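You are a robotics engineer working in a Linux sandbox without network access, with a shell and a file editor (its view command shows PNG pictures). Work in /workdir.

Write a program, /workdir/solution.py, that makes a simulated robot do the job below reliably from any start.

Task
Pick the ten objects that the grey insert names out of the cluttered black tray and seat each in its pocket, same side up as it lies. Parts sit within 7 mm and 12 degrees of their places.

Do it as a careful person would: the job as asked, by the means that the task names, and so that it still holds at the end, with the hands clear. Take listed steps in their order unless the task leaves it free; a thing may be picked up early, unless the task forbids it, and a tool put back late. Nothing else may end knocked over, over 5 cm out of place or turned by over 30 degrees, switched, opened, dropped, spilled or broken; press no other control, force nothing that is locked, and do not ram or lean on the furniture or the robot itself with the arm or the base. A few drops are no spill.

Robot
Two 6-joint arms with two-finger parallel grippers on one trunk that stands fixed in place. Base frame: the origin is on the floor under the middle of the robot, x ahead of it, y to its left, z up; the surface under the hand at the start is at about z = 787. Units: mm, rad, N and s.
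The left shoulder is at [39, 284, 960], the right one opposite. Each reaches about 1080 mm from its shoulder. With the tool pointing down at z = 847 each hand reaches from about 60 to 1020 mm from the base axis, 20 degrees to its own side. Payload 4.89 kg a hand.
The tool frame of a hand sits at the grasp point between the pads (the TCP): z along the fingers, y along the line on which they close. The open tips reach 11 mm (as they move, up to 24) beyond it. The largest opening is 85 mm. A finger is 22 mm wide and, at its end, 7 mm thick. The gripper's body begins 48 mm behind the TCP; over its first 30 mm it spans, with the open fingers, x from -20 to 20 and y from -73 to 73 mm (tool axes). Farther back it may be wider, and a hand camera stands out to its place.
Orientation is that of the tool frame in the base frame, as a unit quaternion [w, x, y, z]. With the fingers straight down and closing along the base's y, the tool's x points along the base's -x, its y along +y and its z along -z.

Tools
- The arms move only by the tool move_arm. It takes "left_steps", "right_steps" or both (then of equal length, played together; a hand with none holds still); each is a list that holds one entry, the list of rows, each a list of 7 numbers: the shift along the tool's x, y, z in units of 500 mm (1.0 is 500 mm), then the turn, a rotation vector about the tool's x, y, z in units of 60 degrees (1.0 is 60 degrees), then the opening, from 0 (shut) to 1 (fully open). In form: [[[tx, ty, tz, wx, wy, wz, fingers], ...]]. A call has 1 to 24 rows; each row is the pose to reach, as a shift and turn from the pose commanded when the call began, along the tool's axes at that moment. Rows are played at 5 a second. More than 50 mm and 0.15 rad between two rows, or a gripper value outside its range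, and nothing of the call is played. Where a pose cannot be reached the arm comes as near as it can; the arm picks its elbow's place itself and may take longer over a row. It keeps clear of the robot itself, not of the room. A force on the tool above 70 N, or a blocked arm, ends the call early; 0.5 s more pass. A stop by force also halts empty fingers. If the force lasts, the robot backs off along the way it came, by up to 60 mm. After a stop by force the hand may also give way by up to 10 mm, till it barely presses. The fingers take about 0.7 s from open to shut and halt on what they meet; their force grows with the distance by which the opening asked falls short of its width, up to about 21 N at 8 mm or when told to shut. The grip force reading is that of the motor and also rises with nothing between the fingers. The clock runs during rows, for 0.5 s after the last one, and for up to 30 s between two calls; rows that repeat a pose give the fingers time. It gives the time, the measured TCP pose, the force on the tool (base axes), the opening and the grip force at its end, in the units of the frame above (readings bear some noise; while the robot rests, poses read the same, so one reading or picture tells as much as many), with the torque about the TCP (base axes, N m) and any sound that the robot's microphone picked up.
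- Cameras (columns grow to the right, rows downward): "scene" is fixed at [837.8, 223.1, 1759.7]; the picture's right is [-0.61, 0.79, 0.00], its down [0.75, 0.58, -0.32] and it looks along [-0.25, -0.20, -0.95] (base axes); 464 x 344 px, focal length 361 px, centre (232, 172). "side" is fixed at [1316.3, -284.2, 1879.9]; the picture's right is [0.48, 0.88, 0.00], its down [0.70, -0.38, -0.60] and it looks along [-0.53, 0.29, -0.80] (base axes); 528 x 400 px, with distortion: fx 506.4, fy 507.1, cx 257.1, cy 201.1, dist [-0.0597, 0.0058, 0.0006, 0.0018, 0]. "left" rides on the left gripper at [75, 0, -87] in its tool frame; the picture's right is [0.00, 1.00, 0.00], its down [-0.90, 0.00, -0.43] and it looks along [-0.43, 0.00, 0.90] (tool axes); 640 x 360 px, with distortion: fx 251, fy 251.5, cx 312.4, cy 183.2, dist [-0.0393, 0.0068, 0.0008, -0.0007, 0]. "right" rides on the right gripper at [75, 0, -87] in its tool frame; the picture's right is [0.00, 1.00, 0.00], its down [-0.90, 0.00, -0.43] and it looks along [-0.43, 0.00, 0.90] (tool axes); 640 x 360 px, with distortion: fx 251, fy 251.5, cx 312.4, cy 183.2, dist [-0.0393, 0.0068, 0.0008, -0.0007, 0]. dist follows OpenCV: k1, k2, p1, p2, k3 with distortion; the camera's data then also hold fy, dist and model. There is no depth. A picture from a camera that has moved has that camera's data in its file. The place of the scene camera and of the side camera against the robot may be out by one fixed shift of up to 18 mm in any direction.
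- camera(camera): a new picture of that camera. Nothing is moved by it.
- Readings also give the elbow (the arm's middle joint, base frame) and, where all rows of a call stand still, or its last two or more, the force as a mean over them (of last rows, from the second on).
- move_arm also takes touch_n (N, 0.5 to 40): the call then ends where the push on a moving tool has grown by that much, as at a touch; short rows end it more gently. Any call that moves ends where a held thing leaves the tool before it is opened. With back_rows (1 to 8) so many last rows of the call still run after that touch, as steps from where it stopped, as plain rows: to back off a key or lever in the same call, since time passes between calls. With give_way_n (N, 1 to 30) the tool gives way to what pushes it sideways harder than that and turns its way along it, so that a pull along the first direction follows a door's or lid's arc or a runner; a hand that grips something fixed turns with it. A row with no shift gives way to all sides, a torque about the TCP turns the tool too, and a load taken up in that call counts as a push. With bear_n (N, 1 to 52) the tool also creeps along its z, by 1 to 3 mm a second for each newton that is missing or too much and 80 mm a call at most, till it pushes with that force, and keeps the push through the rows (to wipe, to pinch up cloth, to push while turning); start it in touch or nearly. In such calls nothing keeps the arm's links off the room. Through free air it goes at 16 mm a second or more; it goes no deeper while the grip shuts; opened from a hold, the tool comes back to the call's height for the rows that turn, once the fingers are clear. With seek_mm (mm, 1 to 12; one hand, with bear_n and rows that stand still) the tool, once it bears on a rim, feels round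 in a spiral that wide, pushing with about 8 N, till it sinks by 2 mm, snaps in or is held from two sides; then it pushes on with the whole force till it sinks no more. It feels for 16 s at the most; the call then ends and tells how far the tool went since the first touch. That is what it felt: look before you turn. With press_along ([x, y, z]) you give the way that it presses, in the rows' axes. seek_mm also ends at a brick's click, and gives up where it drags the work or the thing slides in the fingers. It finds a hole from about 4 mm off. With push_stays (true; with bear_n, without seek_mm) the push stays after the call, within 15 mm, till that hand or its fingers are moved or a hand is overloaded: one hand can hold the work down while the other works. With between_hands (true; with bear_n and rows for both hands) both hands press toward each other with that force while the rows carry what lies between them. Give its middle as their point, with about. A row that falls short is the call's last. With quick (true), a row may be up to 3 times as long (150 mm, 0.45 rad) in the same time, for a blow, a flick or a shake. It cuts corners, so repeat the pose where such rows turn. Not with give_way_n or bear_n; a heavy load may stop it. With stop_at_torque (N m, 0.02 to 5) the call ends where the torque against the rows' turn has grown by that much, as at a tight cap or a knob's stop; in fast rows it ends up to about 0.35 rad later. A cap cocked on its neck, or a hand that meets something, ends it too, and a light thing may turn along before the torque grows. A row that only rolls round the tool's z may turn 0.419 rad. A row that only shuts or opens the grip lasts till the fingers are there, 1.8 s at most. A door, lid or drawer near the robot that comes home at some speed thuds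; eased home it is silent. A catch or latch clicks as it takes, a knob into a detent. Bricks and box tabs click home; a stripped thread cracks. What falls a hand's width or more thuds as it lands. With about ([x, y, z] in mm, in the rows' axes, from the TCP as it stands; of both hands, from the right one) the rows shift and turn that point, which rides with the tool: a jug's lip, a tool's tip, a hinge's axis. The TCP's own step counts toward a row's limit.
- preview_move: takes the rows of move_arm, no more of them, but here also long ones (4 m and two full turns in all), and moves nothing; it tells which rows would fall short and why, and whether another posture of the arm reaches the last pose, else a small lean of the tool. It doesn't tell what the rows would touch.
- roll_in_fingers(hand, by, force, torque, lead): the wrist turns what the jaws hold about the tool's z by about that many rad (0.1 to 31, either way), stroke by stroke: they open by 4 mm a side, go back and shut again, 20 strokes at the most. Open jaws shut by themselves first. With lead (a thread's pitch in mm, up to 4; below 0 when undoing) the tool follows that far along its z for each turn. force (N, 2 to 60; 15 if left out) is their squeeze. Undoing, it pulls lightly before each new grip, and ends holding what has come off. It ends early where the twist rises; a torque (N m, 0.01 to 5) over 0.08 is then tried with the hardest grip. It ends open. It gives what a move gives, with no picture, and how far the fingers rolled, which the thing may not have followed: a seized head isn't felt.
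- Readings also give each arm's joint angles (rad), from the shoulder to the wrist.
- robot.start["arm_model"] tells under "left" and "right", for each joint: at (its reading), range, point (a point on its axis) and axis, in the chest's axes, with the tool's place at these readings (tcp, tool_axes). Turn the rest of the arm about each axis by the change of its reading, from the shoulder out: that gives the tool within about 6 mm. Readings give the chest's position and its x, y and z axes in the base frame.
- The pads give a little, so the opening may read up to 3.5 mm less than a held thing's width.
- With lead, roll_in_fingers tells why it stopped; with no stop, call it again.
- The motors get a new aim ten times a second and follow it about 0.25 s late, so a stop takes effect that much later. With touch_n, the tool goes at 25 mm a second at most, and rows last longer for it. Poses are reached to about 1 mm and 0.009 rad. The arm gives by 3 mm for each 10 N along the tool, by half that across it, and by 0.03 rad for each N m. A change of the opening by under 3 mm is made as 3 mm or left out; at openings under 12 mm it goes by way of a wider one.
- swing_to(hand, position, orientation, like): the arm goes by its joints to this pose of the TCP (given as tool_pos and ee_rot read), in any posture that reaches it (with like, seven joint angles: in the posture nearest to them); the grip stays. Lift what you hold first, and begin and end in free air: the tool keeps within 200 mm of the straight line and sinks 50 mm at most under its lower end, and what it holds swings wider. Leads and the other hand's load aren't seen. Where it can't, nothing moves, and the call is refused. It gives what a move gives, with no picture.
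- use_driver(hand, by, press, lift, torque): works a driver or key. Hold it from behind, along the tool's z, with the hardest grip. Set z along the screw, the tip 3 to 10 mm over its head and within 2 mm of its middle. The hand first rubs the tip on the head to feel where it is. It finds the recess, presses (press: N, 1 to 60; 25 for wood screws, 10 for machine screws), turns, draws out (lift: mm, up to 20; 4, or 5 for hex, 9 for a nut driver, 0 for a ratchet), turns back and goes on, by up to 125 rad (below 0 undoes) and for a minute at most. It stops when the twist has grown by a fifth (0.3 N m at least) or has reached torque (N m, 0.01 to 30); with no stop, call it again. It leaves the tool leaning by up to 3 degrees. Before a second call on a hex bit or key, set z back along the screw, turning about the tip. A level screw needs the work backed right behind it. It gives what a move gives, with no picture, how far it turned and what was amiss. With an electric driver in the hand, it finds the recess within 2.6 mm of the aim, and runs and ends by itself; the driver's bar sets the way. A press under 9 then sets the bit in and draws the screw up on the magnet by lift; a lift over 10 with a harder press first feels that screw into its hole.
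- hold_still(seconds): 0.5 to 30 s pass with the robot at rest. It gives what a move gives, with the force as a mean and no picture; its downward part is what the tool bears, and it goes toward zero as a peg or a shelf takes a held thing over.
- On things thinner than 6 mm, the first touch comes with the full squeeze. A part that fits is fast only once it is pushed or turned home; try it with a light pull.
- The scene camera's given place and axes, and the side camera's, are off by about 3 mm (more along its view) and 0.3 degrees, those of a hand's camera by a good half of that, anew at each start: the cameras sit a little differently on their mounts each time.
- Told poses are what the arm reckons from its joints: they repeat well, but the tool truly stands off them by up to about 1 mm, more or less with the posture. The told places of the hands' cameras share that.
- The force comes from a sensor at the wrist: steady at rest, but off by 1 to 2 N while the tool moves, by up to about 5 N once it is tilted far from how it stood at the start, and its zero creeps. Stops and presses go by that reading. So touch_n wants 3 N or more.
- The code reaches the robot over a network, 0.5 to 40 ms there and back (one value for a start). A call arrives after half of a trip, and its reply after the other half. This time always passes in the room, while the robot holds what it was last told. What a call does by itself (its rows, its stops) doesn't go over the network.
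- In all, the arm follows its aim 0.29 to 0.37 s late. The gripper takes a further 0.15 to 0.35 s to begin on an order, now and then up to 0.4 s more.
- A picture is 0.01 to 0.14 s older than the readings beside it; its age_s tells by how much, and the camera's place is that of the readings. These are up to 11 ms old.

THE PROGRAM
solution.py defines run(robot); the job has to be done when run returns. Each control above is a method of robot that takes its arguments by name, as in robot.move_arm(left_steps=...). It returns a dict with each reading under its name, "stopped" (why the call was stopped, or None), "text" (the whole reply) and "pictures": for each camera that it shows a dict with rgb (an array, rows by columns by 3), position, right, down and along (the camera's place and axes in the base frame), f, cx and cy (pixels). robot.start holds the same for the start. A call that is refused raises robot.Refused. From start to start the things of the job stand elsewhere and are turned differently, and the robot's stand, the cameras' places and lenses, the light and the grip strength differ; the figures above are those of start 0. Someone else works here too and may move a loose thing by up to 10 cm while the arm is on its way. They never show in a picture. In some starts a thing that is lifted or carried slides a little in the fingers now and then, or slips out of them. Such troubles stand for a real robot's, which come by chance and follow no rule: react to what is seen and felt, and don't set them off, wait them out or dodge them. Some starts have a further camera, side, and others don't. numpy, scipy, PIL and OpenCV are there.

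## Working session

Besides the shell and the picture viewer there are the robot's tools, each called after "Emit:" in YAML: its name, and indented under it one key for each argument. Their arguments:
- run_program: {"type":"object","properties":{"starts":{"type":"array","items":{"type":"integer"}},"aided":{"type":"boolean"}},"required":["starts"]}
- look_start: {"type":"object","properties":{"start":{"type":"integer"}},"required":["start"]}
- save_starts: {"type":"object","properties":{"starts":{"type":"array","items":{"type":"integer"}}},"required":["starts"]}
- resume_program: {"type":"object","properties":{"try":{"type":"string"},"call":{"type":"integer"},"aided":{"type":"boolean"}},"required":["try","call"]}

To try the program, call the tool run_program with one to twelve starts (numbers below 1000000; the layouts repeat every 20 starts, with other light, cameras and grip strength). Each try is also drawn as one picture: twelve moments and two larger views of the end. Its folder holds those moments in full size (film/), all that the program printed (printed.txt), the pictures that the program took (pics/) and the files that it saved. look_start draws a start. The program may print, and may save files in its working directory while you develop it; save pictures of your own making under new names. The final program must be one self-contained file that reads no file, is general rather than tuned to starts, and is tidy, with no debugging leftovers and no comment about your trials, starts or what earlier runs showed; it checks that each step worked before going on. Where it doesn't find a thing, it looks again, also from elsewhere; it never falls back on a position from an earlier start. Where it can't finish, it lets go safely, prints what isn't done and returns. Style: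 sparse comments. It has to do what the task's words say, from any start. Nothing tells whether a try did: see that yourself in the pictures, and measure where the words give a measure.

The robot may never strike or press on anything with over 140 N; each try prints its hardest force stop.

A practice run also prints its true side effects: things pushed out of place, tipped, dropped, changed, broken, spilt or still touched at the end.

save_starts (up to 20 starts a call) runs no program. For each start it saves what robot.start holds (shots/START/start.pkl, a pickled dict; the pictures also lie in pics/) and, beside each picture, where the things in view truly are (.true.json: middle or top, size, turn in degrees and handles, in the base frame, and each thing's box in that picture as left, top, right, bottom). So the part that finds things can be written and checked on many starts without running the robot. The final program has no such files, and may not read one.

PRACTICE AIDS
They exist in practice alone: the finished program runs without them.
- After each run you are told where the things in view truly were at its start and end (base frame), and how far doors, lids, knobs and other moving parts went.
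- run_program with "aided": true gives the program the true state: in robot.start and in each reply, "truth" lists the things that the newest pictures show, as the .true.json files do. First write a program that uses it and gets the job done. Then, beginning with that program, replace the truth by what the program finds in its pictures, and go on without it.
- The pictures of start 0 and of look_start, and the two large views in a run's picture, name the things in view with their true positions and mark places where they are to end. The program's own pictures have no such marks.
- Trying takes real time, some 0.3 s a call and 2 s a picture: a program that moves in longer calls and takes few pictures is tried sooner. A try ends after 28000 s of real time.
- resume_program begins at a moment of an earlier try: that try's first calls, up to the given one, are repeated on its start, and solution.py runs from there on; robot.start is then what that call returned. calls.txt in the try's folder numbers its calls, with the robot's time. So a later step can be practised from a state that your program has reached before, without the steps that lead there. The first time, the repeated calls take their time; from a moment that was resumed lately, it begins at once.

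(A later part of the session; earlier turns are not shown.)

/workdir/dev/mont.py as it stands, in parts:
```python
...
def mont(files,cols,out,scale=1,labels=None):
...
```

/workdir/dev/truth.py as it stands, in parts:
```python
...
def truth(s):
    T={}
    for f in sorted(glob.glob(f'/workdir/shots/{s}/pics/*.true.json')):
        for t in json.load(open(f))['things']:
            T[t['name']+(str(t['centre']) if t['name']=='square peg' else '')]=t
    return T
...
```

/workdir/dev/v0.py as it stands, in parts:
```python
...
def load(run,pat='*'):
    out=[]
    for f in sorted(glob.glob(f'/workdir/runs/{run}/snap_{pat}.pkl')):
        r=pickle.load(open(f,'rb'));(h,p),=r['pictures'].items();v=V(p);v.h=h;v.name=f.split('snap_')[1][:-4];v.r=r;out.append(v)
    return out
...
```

View /workdir/view/a.png

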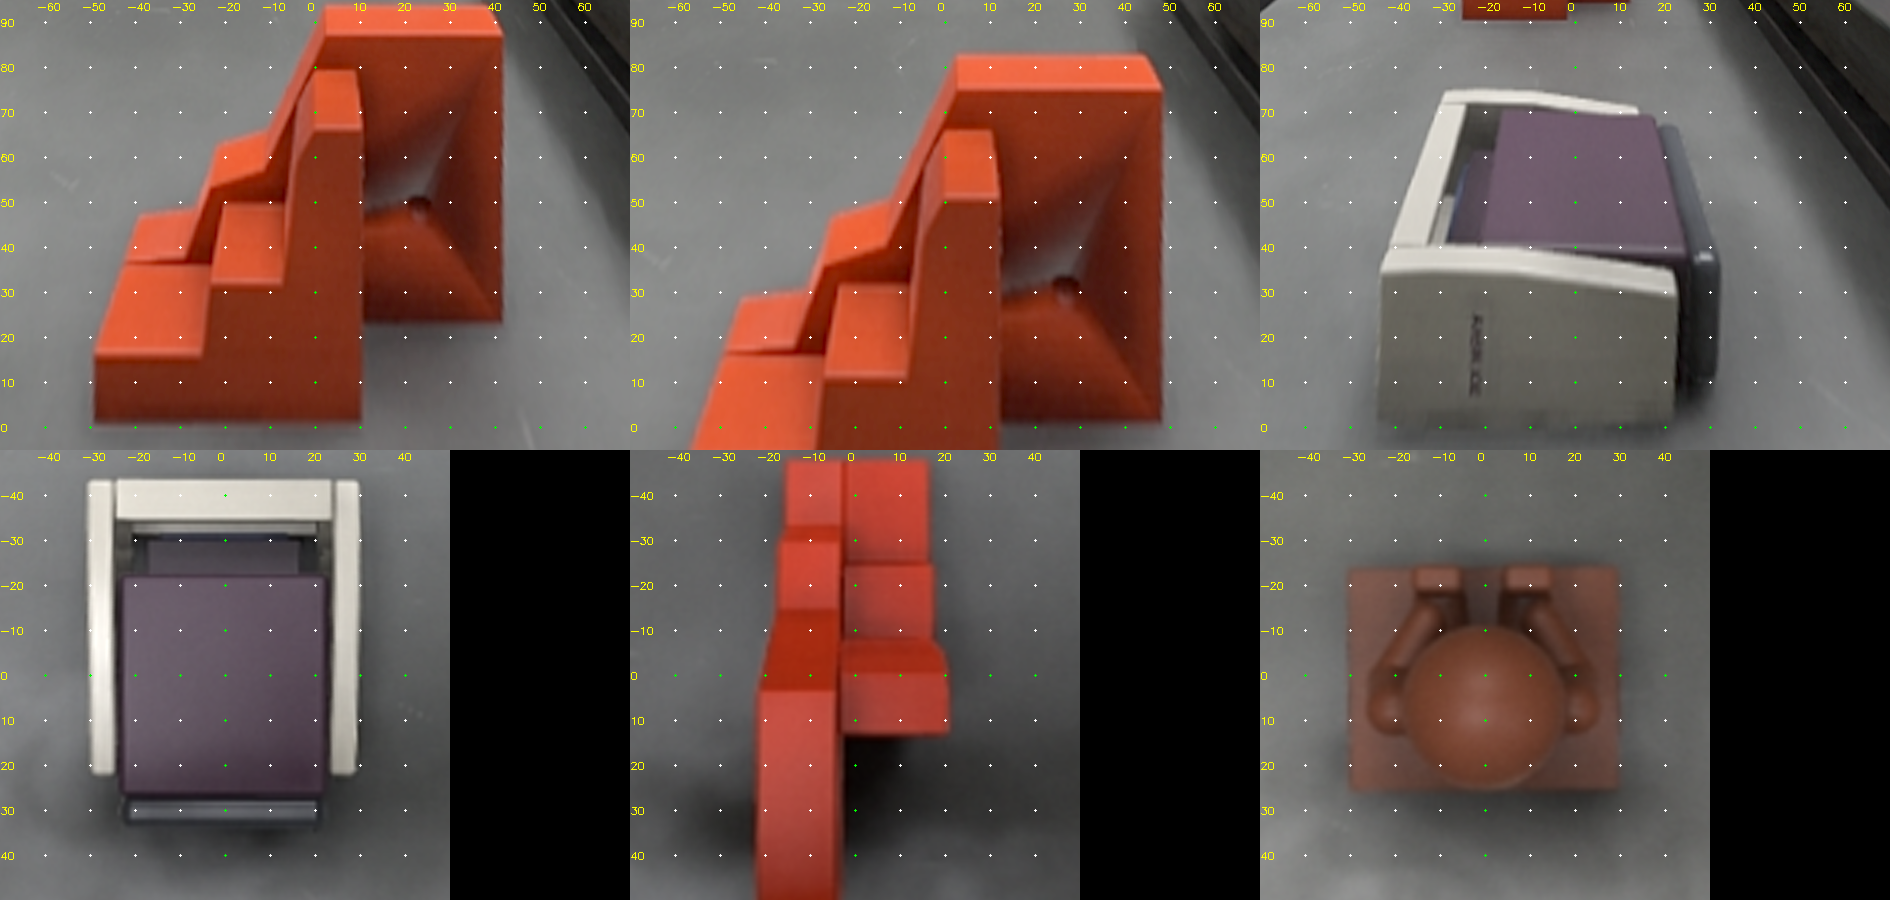

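```bash
cd /workdir; ls; ls src dev runs; wc -l src/* dev/*.py; cat src/a_geom.py
```

```text
dev
pics
runs
shots
solution.py
src
start0
view
dev:
base0.py
cal1_a.pkl
cal1_c.pkl
cal_a.pkl
cal_b.pkl
cal_c.pkl
mont.py
t1.py
t2.py
t3.py
t4.py
t4b.py
t5.py
truth.py
v0.py

runs:
002_start3
003_start3
004_start3
005_start3
006_start3
007_start1

src:
a_geom.py
  277 src/a_geom.py
   58 dev/base0.py
   14 dev/mont.py
   12 dev/t1.py
   12 dev/t2.py
   15 dev/t3.py
   54 dev/t4.py
   54 dev/t4b.py
    3 dev/t5.py
   12 dev/truth.py
   50 dev/v0.py
  561 total
"""Kitting: take the ten named parts out of the tray and seat each in its pocket of the insert.

Lengths are in mm. A pose is a 4 x 4 matrix in the base frame unless it is said otherwise.
"""
from collections import namedtuple
from functools import cached_property, lru_cache

import cv2
import numpy as np
from scipy import ndimage
from scipy.spatial import ConvexHull
from scipy.spatial.transform import Rotation

X, Y, Z = np.eye(3)
DOWN = np.diag([-1.0, 1.0, -1.0])


# ---------------------------------------------------------------- geometry

def unit(v):
    v = np.asarray(v, float)
    return v / (np.linalg.norm(v, axis=-1, keepdims=True) + 1e-12)


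def spin(vector):
    return Rotation.from_rotvec(vector).as_matrix()


def turn(axis, degrees):
    return spin(unit(axis) * np.radians(degrees))


def rotvec(rotation):
    return Rotation.from_matrix(rotation[:3, :3]).as_rotvec()


def angle(a, b):
    return np.degrees(np.arccos(np.clip(unit(a) @ unit(b), -1, 1)))


def swing(a, b):
    """The least rotation that takes direction a to b."""
    axis = np.cross(a, b)
    if np.linalg.norm(axis) < 1e-6:
        axis = np.cross(a, X if abs(a[0]) < 0.9 else Y)
    return turn(axis, angle(a, b))


def pose(position=(0, 0, 0), rotation=np.eye(3)):
    matrix = np.eye(4)
    matrix[:3, :3], matrix[:3, 3] = rotation, position
    return matrix


def inverse(frame):
    return pose(-frame[:3, 3] @ frame[:3, :3], frame[:3, :3].T)


def apply(frame, points):
    return np.asarray(points) @ frame[:3, :3].T + frame[:3, 3]


def shifted(frame, by):
    return pose(frame[:3, 3] + by, frame[:3, :3])


def ramp(value, low, high):
    return np.clip((value - low) / (high - low), 0, 1)


def plane_grid(xs, ys, z):
    return np.stack(np.broadcast_arrays(xs[:, None], ys[None, :], float(z)), -1)


def sample(image, pixels, mode=cv2.INTER_LINEAR, outside=0):
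    pixels = np.clip(pixels, -50, 5000).astype(np.float32)
    if pixels.ndim == 2:
        return sample(image, pixels[None], mode, outside)[0]
    return cv2.remap(image, pixels, None, mode, borderValue=outside)


def fill_hull(image, pixels, value=1):
    corners = np.round(np.clip(pixels, -2000, 2000) * 16).astype(np.int32)
    cv2.fillConvexPoly(image, cv2.convexHull(corners), value, shift=4)


def rectangle(length, width):
    return np.array([(-1, -1), (1, -1), (1, 1), (-1, 1)]) * (length / 2, width / 2)


def polygon(radius, sides, phase=0.0):
    at = np.radians(phase + np.arange(sides) * 360 / sides)
    return radius * np.c_[np.cos(at), np.sin(at)]


def rounded(length, width, radius):
    arc = polygon(radius, 24, 7.5) / np.cos(np.radians(7.5))
    return arc + np.sign(arc) * (length / 2 - radius, width / 2 - radius)


def plus(span, arm):
    quarter = np.array([(span, -arm), (span, arm), (arm, arm)]) / 2
    return np.vstack([quarter @ turn(Z, 90 * k)[:2, :2].T for k in range(4)])


def symmetric(half):
    return np.vstack([half, np.array(half)[::-1] * (1, -1)])


# Convex solids, each given by its corner points.

def prism(outline, low, high, axis=2):
    return np.vstack([np.insert(np.array(outline, float), axis, end, axis=1) for end in (low, high)])


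def box(x0, x1, y0, y1, z0, z1):
    return prism([(x0, y0), (x1, y0), (x1, y1), (x0, y1)], z0, z1)


def lathe(*profile, sides=24):
    return np.vstack([np.insert(polygon(radius, sides), 2, z, axis=1) for radius, z in profile])


def ball(centre, radii):
    latitudes = np.radians(np.linspace(-80, 80, 9))
    return lathe(*zip(np.cos(latitudes), np.sin(latitudes)), sides=16) * radii + centre


def rod(start, end, radius, end_radius):
    along = np.subtract(end, start)
    points = lathe((radius, 0), (end_radius, np.linalg.norm(along)), sides=16)
    return points @ swing(Z, unit(along)).T + start


def pebble(centre, size, radius, roll=0.0):
    """A box with rounded edges, rolled about x."""
    signs = box(-1, 1, -1, 1, -1, 1)[:, None]
    bulge = unit(box(0, 1, 0, 1, 0, 1)[1:])
    points = signs * (np.divide(size, 2) - radius + radius * bulge)
    return points.reshape(-1, 3) @ turn(X, roll).T + centre


def both_sides(*solids):
    return [solid * (1, side, 1) for solid in solids for side in (1, -1)]


# Points along edges: direction, the normals of the two faces, the length stood for, the colour.
Edges = namedtuple("Edges", "point along face_a face_b length colour")


def edge_samples(segments, spacing):
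    rows = []
    for start, end, face_a, face_b, colour in segments:
        length = np.linalg.norm(end - start)
        count = max(1, round(length / spacing))
        for share in (np.arange(count) + 0.5) / count:
            point = start + share * (end - start)
            rows.append((point, unit(end - start), face_a, face_b, length / count, colour))
    return Edges(*map(np.array, zip(*rows)))


def subset(table, keep):
    return type(table)(*(column[keep] for column in table))


class Outline:
    """Flat, level loops whose material lies to the left of their direction."""

    def __init__(self, loops, colour, spacing):
        loops = [np.insert(np.array(loop, float), 2, 0, axis=1) for loop in loops]
        self.edges = edge_samples([(a, b, Z, unit(np.cross(b - a, Z)), colour) for loop in loops
                                   for a, b in zip(loop, np.roll(loop, -1, 0))], spacing)

    def contour(self, view, frame):
        return self.edges, self.edges.face_b, np.ones(len(self.edges.point), bool)


class Shape:
    """A union of coloured convex solids."""
    CELL, MARGIN = 2.0, 24.0

    def __init__(self, **solids):
        self.solids = [(colour, points) for colour, group in solids.items() for points in group]
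        self.colours = list(solids)
        self.corners = np.vstack([points for _, points in self.solids])
        self.low, self.high = self.corners.min(0), self.corners.max(0)
        self.middle = (self.low + self.high) / 2
        self.radius = np.linalg.norm(self.corners - self.middle, axis=1).max()

    @cached_property
    def planes(self):
        return [np.unique(ConvexHull(points).equations.round(4), axis=0) for _, points in self.solids]

    def depths(self, points):
        points = points.astype(np.float32)
        return np.array([(points @ planes[:, :3].T.astype(np.float32) + planes[:, 3].astype(np.float32)).max(1)
                         for planes in self.planes])

    @cached_property
    def edges(self):
        tables = []
        for index, (colour, points) in enumerate(self.solids):
            hull = ConvexHull(points)
            normals = hull.equations[:, :3]
            segments = [(*points[np.delete(hull.simplices[a], k)], normals[a], normals[b], colour)
                        for (a, k), b in np.ndenumerate(hull.neighbors)
                        if a < b and normals[a] @ normals[b] < 0.99999]
            table = edge_samples(segments, 2.5)
            buried = (np.delete(self.depths(table.point), index, 0) < 0.3).any(0)
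            tables.append(subset(table, ~buried))
        return Edges(*map(np.concatenate, zip(*tables)))

    @cached_property
    def field(self):
        xs, ys, zs = (np.arange(low - self.MARGIN, high + self.MARGIN, self.CELL)
                      for low, high in zip(self.low, self.high))
        layers = [self.depths(plane_grid(xs, ys, z).reshape(-1, 3)).min(0) for z in zs]
        return np.stack(layers, -1).reshape(len(xs), len(ys), len(zs))

    def distance(self, points):
        cells = (points - self.low + self.MARGIN) / self.CELL
        return ndimage.map_coordinates(self.field, cells.T, order=1, cval=self.MARGIN)

    @cached_property
    def inner(self):
        return np.argwhere(self.field < 0) * self.CELL + self.low - self.MARGIN

    @cached_property
    def skin(self):
        """Points on the surface, a few mm apart."""
        near = np.argwhere((self.field > -1.7) & (self.field < 0.5)) * self.CELL + self.low - self.MARGIN
        points = np.vstack([self.edges.point, near])
        return points[np.unique(points // 5, axis=0, return_index=True)[1]]

    def hides(self, points, eye):
        """Whether the shape stands between each of its points and the eye."""
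        rays = unit(eye - points)
        hidden = np.zeros(len(points), bool)
        for planes in self.planes:
            slope = rays @ planes[:, :3].T + 1e-9
            reach = -(points @ planes[:, :3].T + planes[:, 3] + 0.2) / slope
            enter = np.where(slope < 0, reach, 0).max(1)
            leave = np.where(slope > 0, reach, np.inf).min(1)
            hidden |= leave > np.maximum(enter, 0)
        return hidden

    def draw(self, project, size, colour=None):
        mask = np.zeros(size, np.uint8)
        for own, points in self.solids:
            if own == colour or (colour is None and own != "clear"):
                fill_hull(mask, project(points))
        return mask

    def contour(self, view, frame):
        """The edges that show in the view, the way out from each, and which of them are outline."""
        edges, eye = self.edges, apply(inverse(frame), view.eye)
        seen_a, seen_b = (((eye - edges.point) * face).sum(1) > 0 for face in (edges.face_a, edges.face_b))
        sharp = (edges.face_a * edges.face_b).sum(1) < 0.6
        chosen = np.flatnonzero(((seen_a != seen_b) | (seen_a & sharp)) & (edges.colour != "clear"))
        edges, rim, sharp = subset(edges, chosen), (seen_a != seen_b)[chosen], sharp[chosen]
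        a_is_lower = (edges.face_a - edges.face_b) @ frame[2, :3] < 0
        side = np.where(a_is_lower[:, None], edges.face_a - edges.face_b, edges.face_b - edges.face_a)
        side[rim] = (edges.face_a + edges.face_b)[rim]
        out = unit(np.cross(edges.along, eye - edges.point))
        out *= np.sign((out * side).sum(1))[:, None]

        def project(points):
            return view.project(apply(frame, points))

        pixels = project(edges.point)
        beside = pixels + 1.8 * unit(project(edges.point + out) - pixels)
        for colour in self.colours:
            covered = sample(self.draw(project, view.size, colour), beside, cv2.INTER_NEAREST) > 0
            rim &= ~(covered & (edges.colour == colour))
        keep = rim | sharp
        keep[keep] = ~self.hides(edges.point[keep], eye)
        return subset(edges, keep), out[keep], rim[keep]
```

```bash
cd /workdir; cat dev/v0.py dev/base0.py dev/mont.py dev/truth.py
```

```text
import pickle,numpy as np,cv2,sys,glob
from mont import mont
from scipy.spatial.transform import Rotation as Rot
class V:
    def __init__(s,pic):
        s.rgb=pic['rgb'];s.p=np.array(pic['position'],float)
        s.R=Rot.from_matrix(np.array([pic['right'],pic['down'],pic['along']]).T).as_matrix()
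        s.f=np.array([pic['f'],pic.get('fy',pic['f'])]);s.c=np.array([pic['cx'],pic['cy']]);s.d=pic.get('dist',np.zeros(5))
    def proj(s,P):
        q=(np.asarray(P)-s.p)@s.R
        return s.pc(q)
    def pc(s,q):
        z=np.maximum(q[...,2],1);x=q[...,0]/z;y=q[...,1]/z;r=np.minimum(x*x+y*y,4)
        k1,k2,p1,p2,k3=s.d;g=1+r*(k1+r*(k2+r*k3))
        return np.stack([x*g+2*p1*x*y+p2*(r+2*x*x),y*g+p1*(r+2*y*y)+2*p2*x*y],-1)*s.f+s.c
    def ortho(s,x0,x1,y0,y1,z,res):
        X,Y=np.meshgrid(np.arange(x0,x1,res),np.arange(y0,y1,res),indexing='ij')
        uv=s.proj(np.stack([X,Y,X*0+z],-1)).astype(np.float32)
        return cv2.remap(s.rgb,uv[...,0],uv[...,1],cv2.INTER_CUBIC)
def load(run,pat='*'):
    out=[]
    for f in sorted(glob.glob(f'/workdir/runs/{run}/snap_{pat}.pkl')):
        r=pickle.load(open(f,'rb'));(h,p),=r['pictures'].items();v=V(p);v.h=h;v.name=f.split('snap_')[1][:-4];v.r=r;out.append(v)
    return out
def grid(v,c,z,h=80,k=4,ang=0,st=10):
    X,Y=np.meshgrid(np.arange(-h,h,1/k),np.arange(-h,h,1/k),indexing='ij')
    P=np.stack([X,Y,X*0],-1)@Rot.from_euler('z',ang,degrees=True).as_matrix().T+[c[0],c[1],z]
    uv=v.proj(P).astype(np.float32)
    im=cv2.remap(v.rgb,uv[...,0],uv[...,1],cv2.INTER_CUBIC)[:,:,::-1].copy()
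    for x in range(-h+st,h,st):
        cv2.putText(im,str(x),(0,int((x+h)*k)+4),0,0.35,(0,255,255));cv2.putText(im,str(x),(int((x+h)*k)-8,10),0,0.35,(0,255,255))
        for y in range(-h+st,h,st): cv2.circle(im,(int((y+h)*k),int((x+h)*k)),1,(255,255,255) if x and y else (0,255,0),-1)
    return im
M0=np.array([[0,1,0],[-0.9026,0,-0.4305],[-0.4305,0,0.9026]]).T
def cal(vs,f):
    x=pickle.load(open('/workdir/dev/'+f,'rb'))
    for v in vs:
        Rt=v.R@M0.T; v.tp=np.array(v.r['last'][v.h+'_tool_pos']);v.tR=Rt
        v.p=v.tp+Rt@(x[:3]+[75,0,-87]);v.R=v.R@Rot.from_rotvec(x[3:6]/1000).as_matrix()
    return vs
def side(v,c,y,h=70,k=4.5,st=10,ax=0):
    Zz,Xx=np.meshgrid(np.arange(95,-5,-1/k),np.arange(-h,h,1/k),indexing='ij')
    P=(np.stack([Xx,Xx*0+y,Zz],-1) if ax==0 else np.stack([Xx*0+y,Xx,Zz],-1))+c
    uv=v.proj(P).astype(np.float32)
    im=cv2.remap(v.rgb,uv[...,0],uv[...,1],cv2.INTER_CUBIC)[:,:,::-1]
    im=(255*(im/255.)**.7).astype(np.uint8).copy()
    for x in range(-h+st,h,st):
        cv2.putText(im,str(x),(int((x+h)*k)-8,10),0,0.35,(0,255,255))
        for z in range(0,95,10): cv2.putText(im,str(z),(0,int((95-z)*k)+4),0,0.35,(0,255,255));cv2.circle(im,(int((x+h)*k),int((95-z)*k)),1,(255,255,255) if x and z else (0,255,0),-1)
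    return im
import numpy as np, pickle, time, os
from scipy.spatial.transform import Rotation as Rot
DOWN=np.diag([-1.,1,-1])
def rz(d): return Rot.from_euler('z',d,degrees=True).as_matrix()
def ry(d): return Rot.from_euler('y',d,degrees=True).as_matrix()
def rx(d): return Rot.from_euler('x',d,degrees=True).as_matrix()
class B:
    def __init__(s,robot):
        s.r=robot; s.last=robot.start; s.n=0; s.calls=0; s.t0=robot.start['clock']; s.open={h:min(1,robot.start[h+'_gripper_width']/85) for h in('left','right')}
    def pose(s,h):
        w,x,y,z=s.last[h+'_ee_rot']
        return np.array(s.last[h+'_tool_pos'],float),Rot.from_quat([x,y,z,w]).as_matrix()
    def move(s,h,p,R,op=None,step=45,wait=0,**kw):
        if op is not None: s.open[h]=op/85
        for _ in range(3):
            s.calls+=1
            if s.calls>160 or s.last['clock']-s.t0>400: raise RuntimeError('budget')
            p0,R0=s.pose(h)
            d=R0.T@(np.array(p,float)-p0); w=Rot.from_matrix(R0.T@R).as_rotvec()
            n=int(np.ceil(max(np.linalg.norm(d)/step,np.linalg.norm(w)/0.13,1)))
            rows=[[*(d*k/n/500),*(w*k/n/(np.pi/3)),s.open[h]] for k in range(1,min(n,24)+1)]
            rows=(rows+rows[-1:]*wait)[:24]
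            t=time.time()
            s.last=s.r.move_arm(**{h+'_steps':[[[float(v) for v in r] for r in rows]]},**kw)
            p1,R1=s.pose(h)
            print(h,'move',n,np.round(p1-p,1),np.round(np.degrees(Rot.from_matrix(R1@R.T).as_rotvec()),2),(s.last['stopped'] or '')[:70],s.last[h+'_gripper_width'],s.last[h+'_wrist_force'],s.last['clock'],round(time.time()-t,2))
            if np.linalg.norm(p1-p)>4 and n<=24 and not s.last['stopped']: print('SHORT',[l for l in s.last['text'].split(chr(10)) if not l.startswith(('left_','right_','chest','clock'))],[k for k in s.last if not k.startswith(('left_','right_'))])
            if n<=24 or s.last['stopped']: return s.last
    def snap(s,h,tag=''):
        t=time.time()
        r=s.r.camera(camera=h)
        r['last']={k:v for k,v in s.last.items() if k!='pictures'}
        pickle.dump(r,open(f'snap_{s.n:03d}_{tag}.pkl','wb')); s.n+=1
        return r
    def look(s,h,target,dist,R,tag='',off=12):
        # the target lies 'off' degrees from the tool's z in the picture
        ray=R@np.array([-np.sin(np.radians(off)),0,np.cos(np.radians(off))])
        cam=np.array(target)-dist*ray
        p=cam-R@np.array([75,0,-87.])
        assert p[2]>868,p
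        s.move(h,p,R,wait=2); return s.snap(h,tag)

def tip(w): return 11+np.sqrt(57.15**2-(w/2-4.9)**2)-43.3
def pick(b,h,xy,ztip,ang,w,op):
    R=rz(ang)@DOWN; z=ztip+tip(w)
    b.move(h,[*xy,930],R,op,wait=3); b.move(h,[*xy,z+35],R,wait=1); b.move(h,[*xy,z],R,step=5,touch_n=5)
    b.move(h,b.pose(h)[0],R,0,wait=6); print('GRIP',b.last[h+'_gripper_width'],b.last[h+'_grip_force']); b.snap(h,'held')
    return z
def put(b,h,xy,z,ang,op):
    R=rz(ang)@DOWN
    p,R0=b.pose(h); b.move(h,[p[0],p[1],z+85],R0,step=15,wait=2); print('W',b.last[h+'_wrist_force'],b.last[h+'_ft_torque']); b.move(h,[*xy,z+85],R,step=30); b.move(h,[*xy,z-8],R,step=25); b.move(h,[*xy,z-22],R,step=2,touch_n=3)
    b.move(h,b.pose(h)[0],R,op,wait=5); b.move(h,[*xy,950],R)
def orbit(b,h,c,tag,d=185,yaws=(-150,-90,-40,0,45,90,140)):
    b.move(h,[c[0],c[1],980],DOWN)
    b.look(h,c,d+10,ry(12)@DOWN,tag)
    b.move(h,[c[0],c[1],960],rz(-80)@DOWN)
    for yaw in yaws: b.look(h,c,d,rz(yaw)@ry(-32)@DOWN,tag,off=16)
    b.move(h,[c[0],c[1],960],rz(70)@DOWN)
import cv2,numpy as np,sys
def mont(files,cols,out,scale=1,labels=None):
    ims=[cv2.imread(f) if isinstance(f,str) else f for f in files]
    if scale!=1: ims=[cv2.resize(i,None,fx=scale,fy=scale,interpolation=cv2.INTER_CUBIC if scale>1 else cv2.INTER_AREA) for i in ims]
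    h=max(i.shape[0] for i in ims);w=max(i.shape[1] for i in ims)
    rows=(len(ims)+cols-1)//cols
    M=np.zeros((rows*h,cols*w,3),np.uint8)
    for k,i in enumerate(ims):
        r,c=divmod(k,cols);M[r*h:r*h+i.shape[0],c*w:c*w+i.shape[1]]=i
        if labels: cv2.putText(M,str(labels[k]),(c*w+4,r*h+14),0,0.5,(0,255,255),1)
    cv2.imwrite(out,M)
if __name__=='__main__':
    fs=sys.argv[4:]
    mont(fs,int(sys.argv[2]),sys.argv[1],float(sys.argv[3]),[f.split('/')[-1] for f in fs])
import json,glob
def truth(s):
    T={}
    for f in sorted(glob.glob(f'/workdir/shots/{s}/pics/*.true.json')):
        for t in json.load(open(f))['things']:
            T[t['name']+(str(t['centre']) if t['name']=='square peg' else '')]=t
    return T
if __name__=='__main__':
  for s in range(20):
    print('---',s)
    for k,t in truth(s).items():
        if 'size' in t and 'peg' not in k: print('  ',k,[int(x) for x in t['centre']],[int(x) for x in t['size']],t['yaw'],t['tilt'],t['foot_top_z'])
```

View /workdir/start0/pics/000_scene.png

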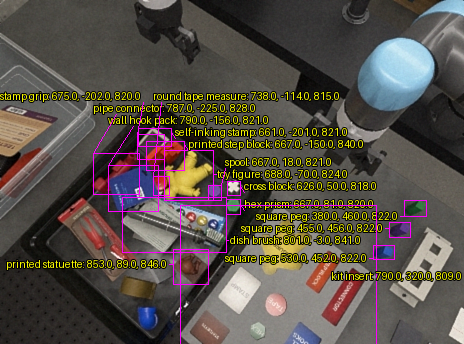

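```bash
cd /workdir; ls view runs/003_start3 runs/004_start3 runs/005_start3 runs/006_start3 runs/007_start1; cd dev; python -c "
from truth import truth
import json
for k,t in truth(3).items(): print(k, {a:b for a,b in t.items() if a not in ('name','box')})
"
```

```text
runs/003_start3:
calls.txt
film
film.png
pics
printed.txt
snap_000_ins.pkl
snap_001_ins.pkl
snap_002_ins.pkl
snap_003_ins.pkl
snap_004_ins.pkl
snap_005_ins.pkl
snap_006_ins.pkl
snap_007_ins.pkl
snap_008_ins.pkl
snap_009_stat.pkl
snap_010_stat.pkl
snap_011_small.pkl
snap_012_tray.pkl
snap_013_fig.pkl
snap_014_step.pkl
snap_015_conn.pkl
snap_016_conn.pkl
snap_017_conn.pkl
solution.py

runs/004_start3:
calls.txt
film
film.png
pics
printed.txt
snap_000_ins.pkl
snap_001_ins.pkl
snap_002_ins.pkl
snap_003_ins.pkl
snap_004_ins.pkl
snap_005_ins.pkl
snap_006_ins.pkl
snap_007_ins.pkl
snap_008_ins.pkl
snap_009_ins.pkl
snap_010_ins.pkl
snap_011_ins.pkl
snap_012_ins.pkl
snap_013_ins.pkl
snap_014_fing.pkl
snap_015_fing.pkl
snap_016_fing.pkl
snap_017_fing.pkl
snap_018_fing.pkl
snap_019_fing.pkl
snap_020_fing.pkl
snap_021_grip.pkl
snap_022_grip.pkl
snap_023_grip.pkl
snap_024_grip.pkl
solution.py

runs/005_start3:
calls.txt
film
film.png
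pics
printed.txt
snap_000_held.pkl
snap_001_held.pkl
snap_002_held.pkl
snap_003_fig.pkl
snap_004_fig.pkl
snap_005_fig.pkl
snap_006_fig.pkl
snap_007_fig.pkl
snap_008_fig.pkl
snap_009_fig.pkl
snap_010_fig.pkl
snap_011_stamp.pkl
snap_012_stamp.pkl
snap_013_stamp.pkl
snap_014_stamp.pkl
snap_015_stamp.pkl
snap_016_stamp.pkl
snap_017_stamp.pkl
snap_018_stamp.pkl
snap_019_step.pkl
snap_020_step.pkl
snap_021_step.pkl
snap_022_step.pkl
snap_023_step.pkl
snap_024_step.pkl
snap_025_step.pkl
snap_026_step.pkl
snap_027_pack.pkl
snap_028_pack.pkl
snap_029_pack.pkl
solution.py

runs/006_start3:
calls.txt
film
film.png
pics
printed.txt
snap_000_held.pkl
snap_001_pinch.pkl
snap_002_pinch.pkl
snap_003_pinch.pkl
snap_004_pinch.pkl
snap_005_pinch.pkl
snap_006_pinch.pkl
snap_007_pinch.pkl
solution.py

runs/007_start1:
calls.txt
film
film.png
pics
printed.txt
snap_000_fing.pkl
snap_001_fing.pkl
snap_002_ins.pkl
snap_003_ins.pkl
snap_004_ins.pkl
snap_005_ins.pkl
snap_006_ins.pkl
snap_007_held.pkl
snap_008_held.pkl
snap_009_stat.pkl
snap_010_stat.pkl
snap_011_stat.pkl
snap_012_stat.pkl
snap_013_stat.pkl
snap_014_stat.pkl
snap_015_stat.pkl
snap_016_stat.pkl
snap_017_conn.pkl
snap_018_conn.pkl
snap_019_conn.pkl
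snap_020_conn.pkl
snap_021_conn.pkl
snap_022_conn.pkl
snap_023_conn.pkl
snap_024_conn.pkl
solution.py

view:
a.png
b.png
toy figure {'centre': [588.0, -219.0, 824.0], 'size': [119.0, 143.0, 42.0], 'yaw': -93.0, 'tilt': 0, 'foot_top_z': [803.0, 844.0]}
printed step block {'centre': [567.0, -300.0, 840.0], 'size': [33.0, 98.0, 75.0], 'yaw': -94.0, 'tilt': 0, 'foot_top_z': [803.0, 878.0]}
wall hook pack {'centre': [690.0, -306.0, 821.0], 'size': [92.0, 110.0, 36.0], 'yaw': -119.0, 'tilt': 0, 'foot_top_z': [803.0, 838.0]}
pipe connector {'centre': [687.0, -375.0, 828.0], 'size': [36.0, 136.0, 49.0], 'yaw': -90.0, 'tilt': 0, 'foot_top_z': [803.0, 852.0]}
self-inking stamp {'centre': [561.0, -351.0, 821.0], 'size': [60.0, 36.0, 66.0], 'yaw': 89.0, 'tilt': 92, 'foot_top_z': [802.0, 840.0]}
round tape measure {'centre': [638.0, -264.0, 815.0], 'size': [45.0, 45.0, 24.0], 'yaw': -90.0, 'tilt': 0, 'foot_top_z': [803.0, 827.0]}
hex prism {'centre': [567.0, -69.0, 820.0], 'size': [36.0, 31.0, 34.0], 'yaw': 0.0, 'tilt': 0, 'foot_top_z': [803.0, 837.0]}
spool {'centre': [567.0, -132.0, 821.0], 'size': [32.0, 32.0, 36.0], 'yaw': -90.0, 'tilt': 0, 'foot_top_z': [803.0, 839.0]}
cross block {'centre': [526.0, -100.0, 818.0], 'size': [32.0, 32.0, 30.0], 'yaw': -90.0, 'tilt': 0, 'foot_top_z': [803.0, 833.0]}
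printed statuette {'centre': [753.0, -61.0, 846.0], 'size': [69.0, 57.0, 87.0], 'yaw': -90.0, 'tilt': 0, 'foot_top_z': [803.0, 890.0]}
kit insert {'centre': [690.0, 170.0, 809.0], 'size': [300.0, 400.0, 19.0], 'yaw': -90.0, 'tilt': 0, 'foot_top_z': [800.0, 819.0]}
stamp grip {'centre': [576.0, -351.0, 820.0], 'handles': [[607.0, -352.0, 819.0]], 'moves': 'slides', 'axis': [-1.0, 0.01, 0.04], 'now': -0.0, 'shut_open': [0.0, 11.0]}
dish brush {'centre': [701.0, -153.0, 841.0], 'size': [262.0, 141.0, 38.0], 'yaw': -71.0, 'tilt': 16, 'foot_top_z': [796.0, 886.0]}
square peg[430.0, 302.0, 822.0] {'centre': [430.0, 302.0, 822.0], 'size': [21.0, 21.0, 70.0], 'yaw': -78.0, 'tilt': 0, 'foot_top_z': [787.0, 857.0]}
magnet pack {'centre': [673.0, -151.0, 809.0], 'size': [203.0, 78.0, 12.0], 'yaw': -70.0, 'tilt': 0, 'foot_top_z': [803.0, 815.0]}
empty blister {'centre': [845.0, -22.0, 840.0], 'size': [13.0, 85.0, 78.0], 'yaw': -90.0, 'tilt': 31, 'foot_top_z': [803.0, 876.0]}
```

```bash
cd /workdir/dev; python -c "
from v0 import *
vs=load('003_start3')
sel=[vs[i] for i in (0,9,11,12,13,15)]
mont([v.rgb[:,:,::-1].copy() for v in sel],2,'../view/a.png',1,[v.name for v in sel])
vs=load('005_start3','*fig')[:4]+load('007_start1','*stat')[:4]+load('007_start1','*conn')[:8]+load('005_start3','*stamp')[:4]
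mont([v.rgb[0:230,170:450,::-1].copy() for v in vs],5,'../view/b.png',1,[v.name for v in vs])
"
```

```text
(no output)
```

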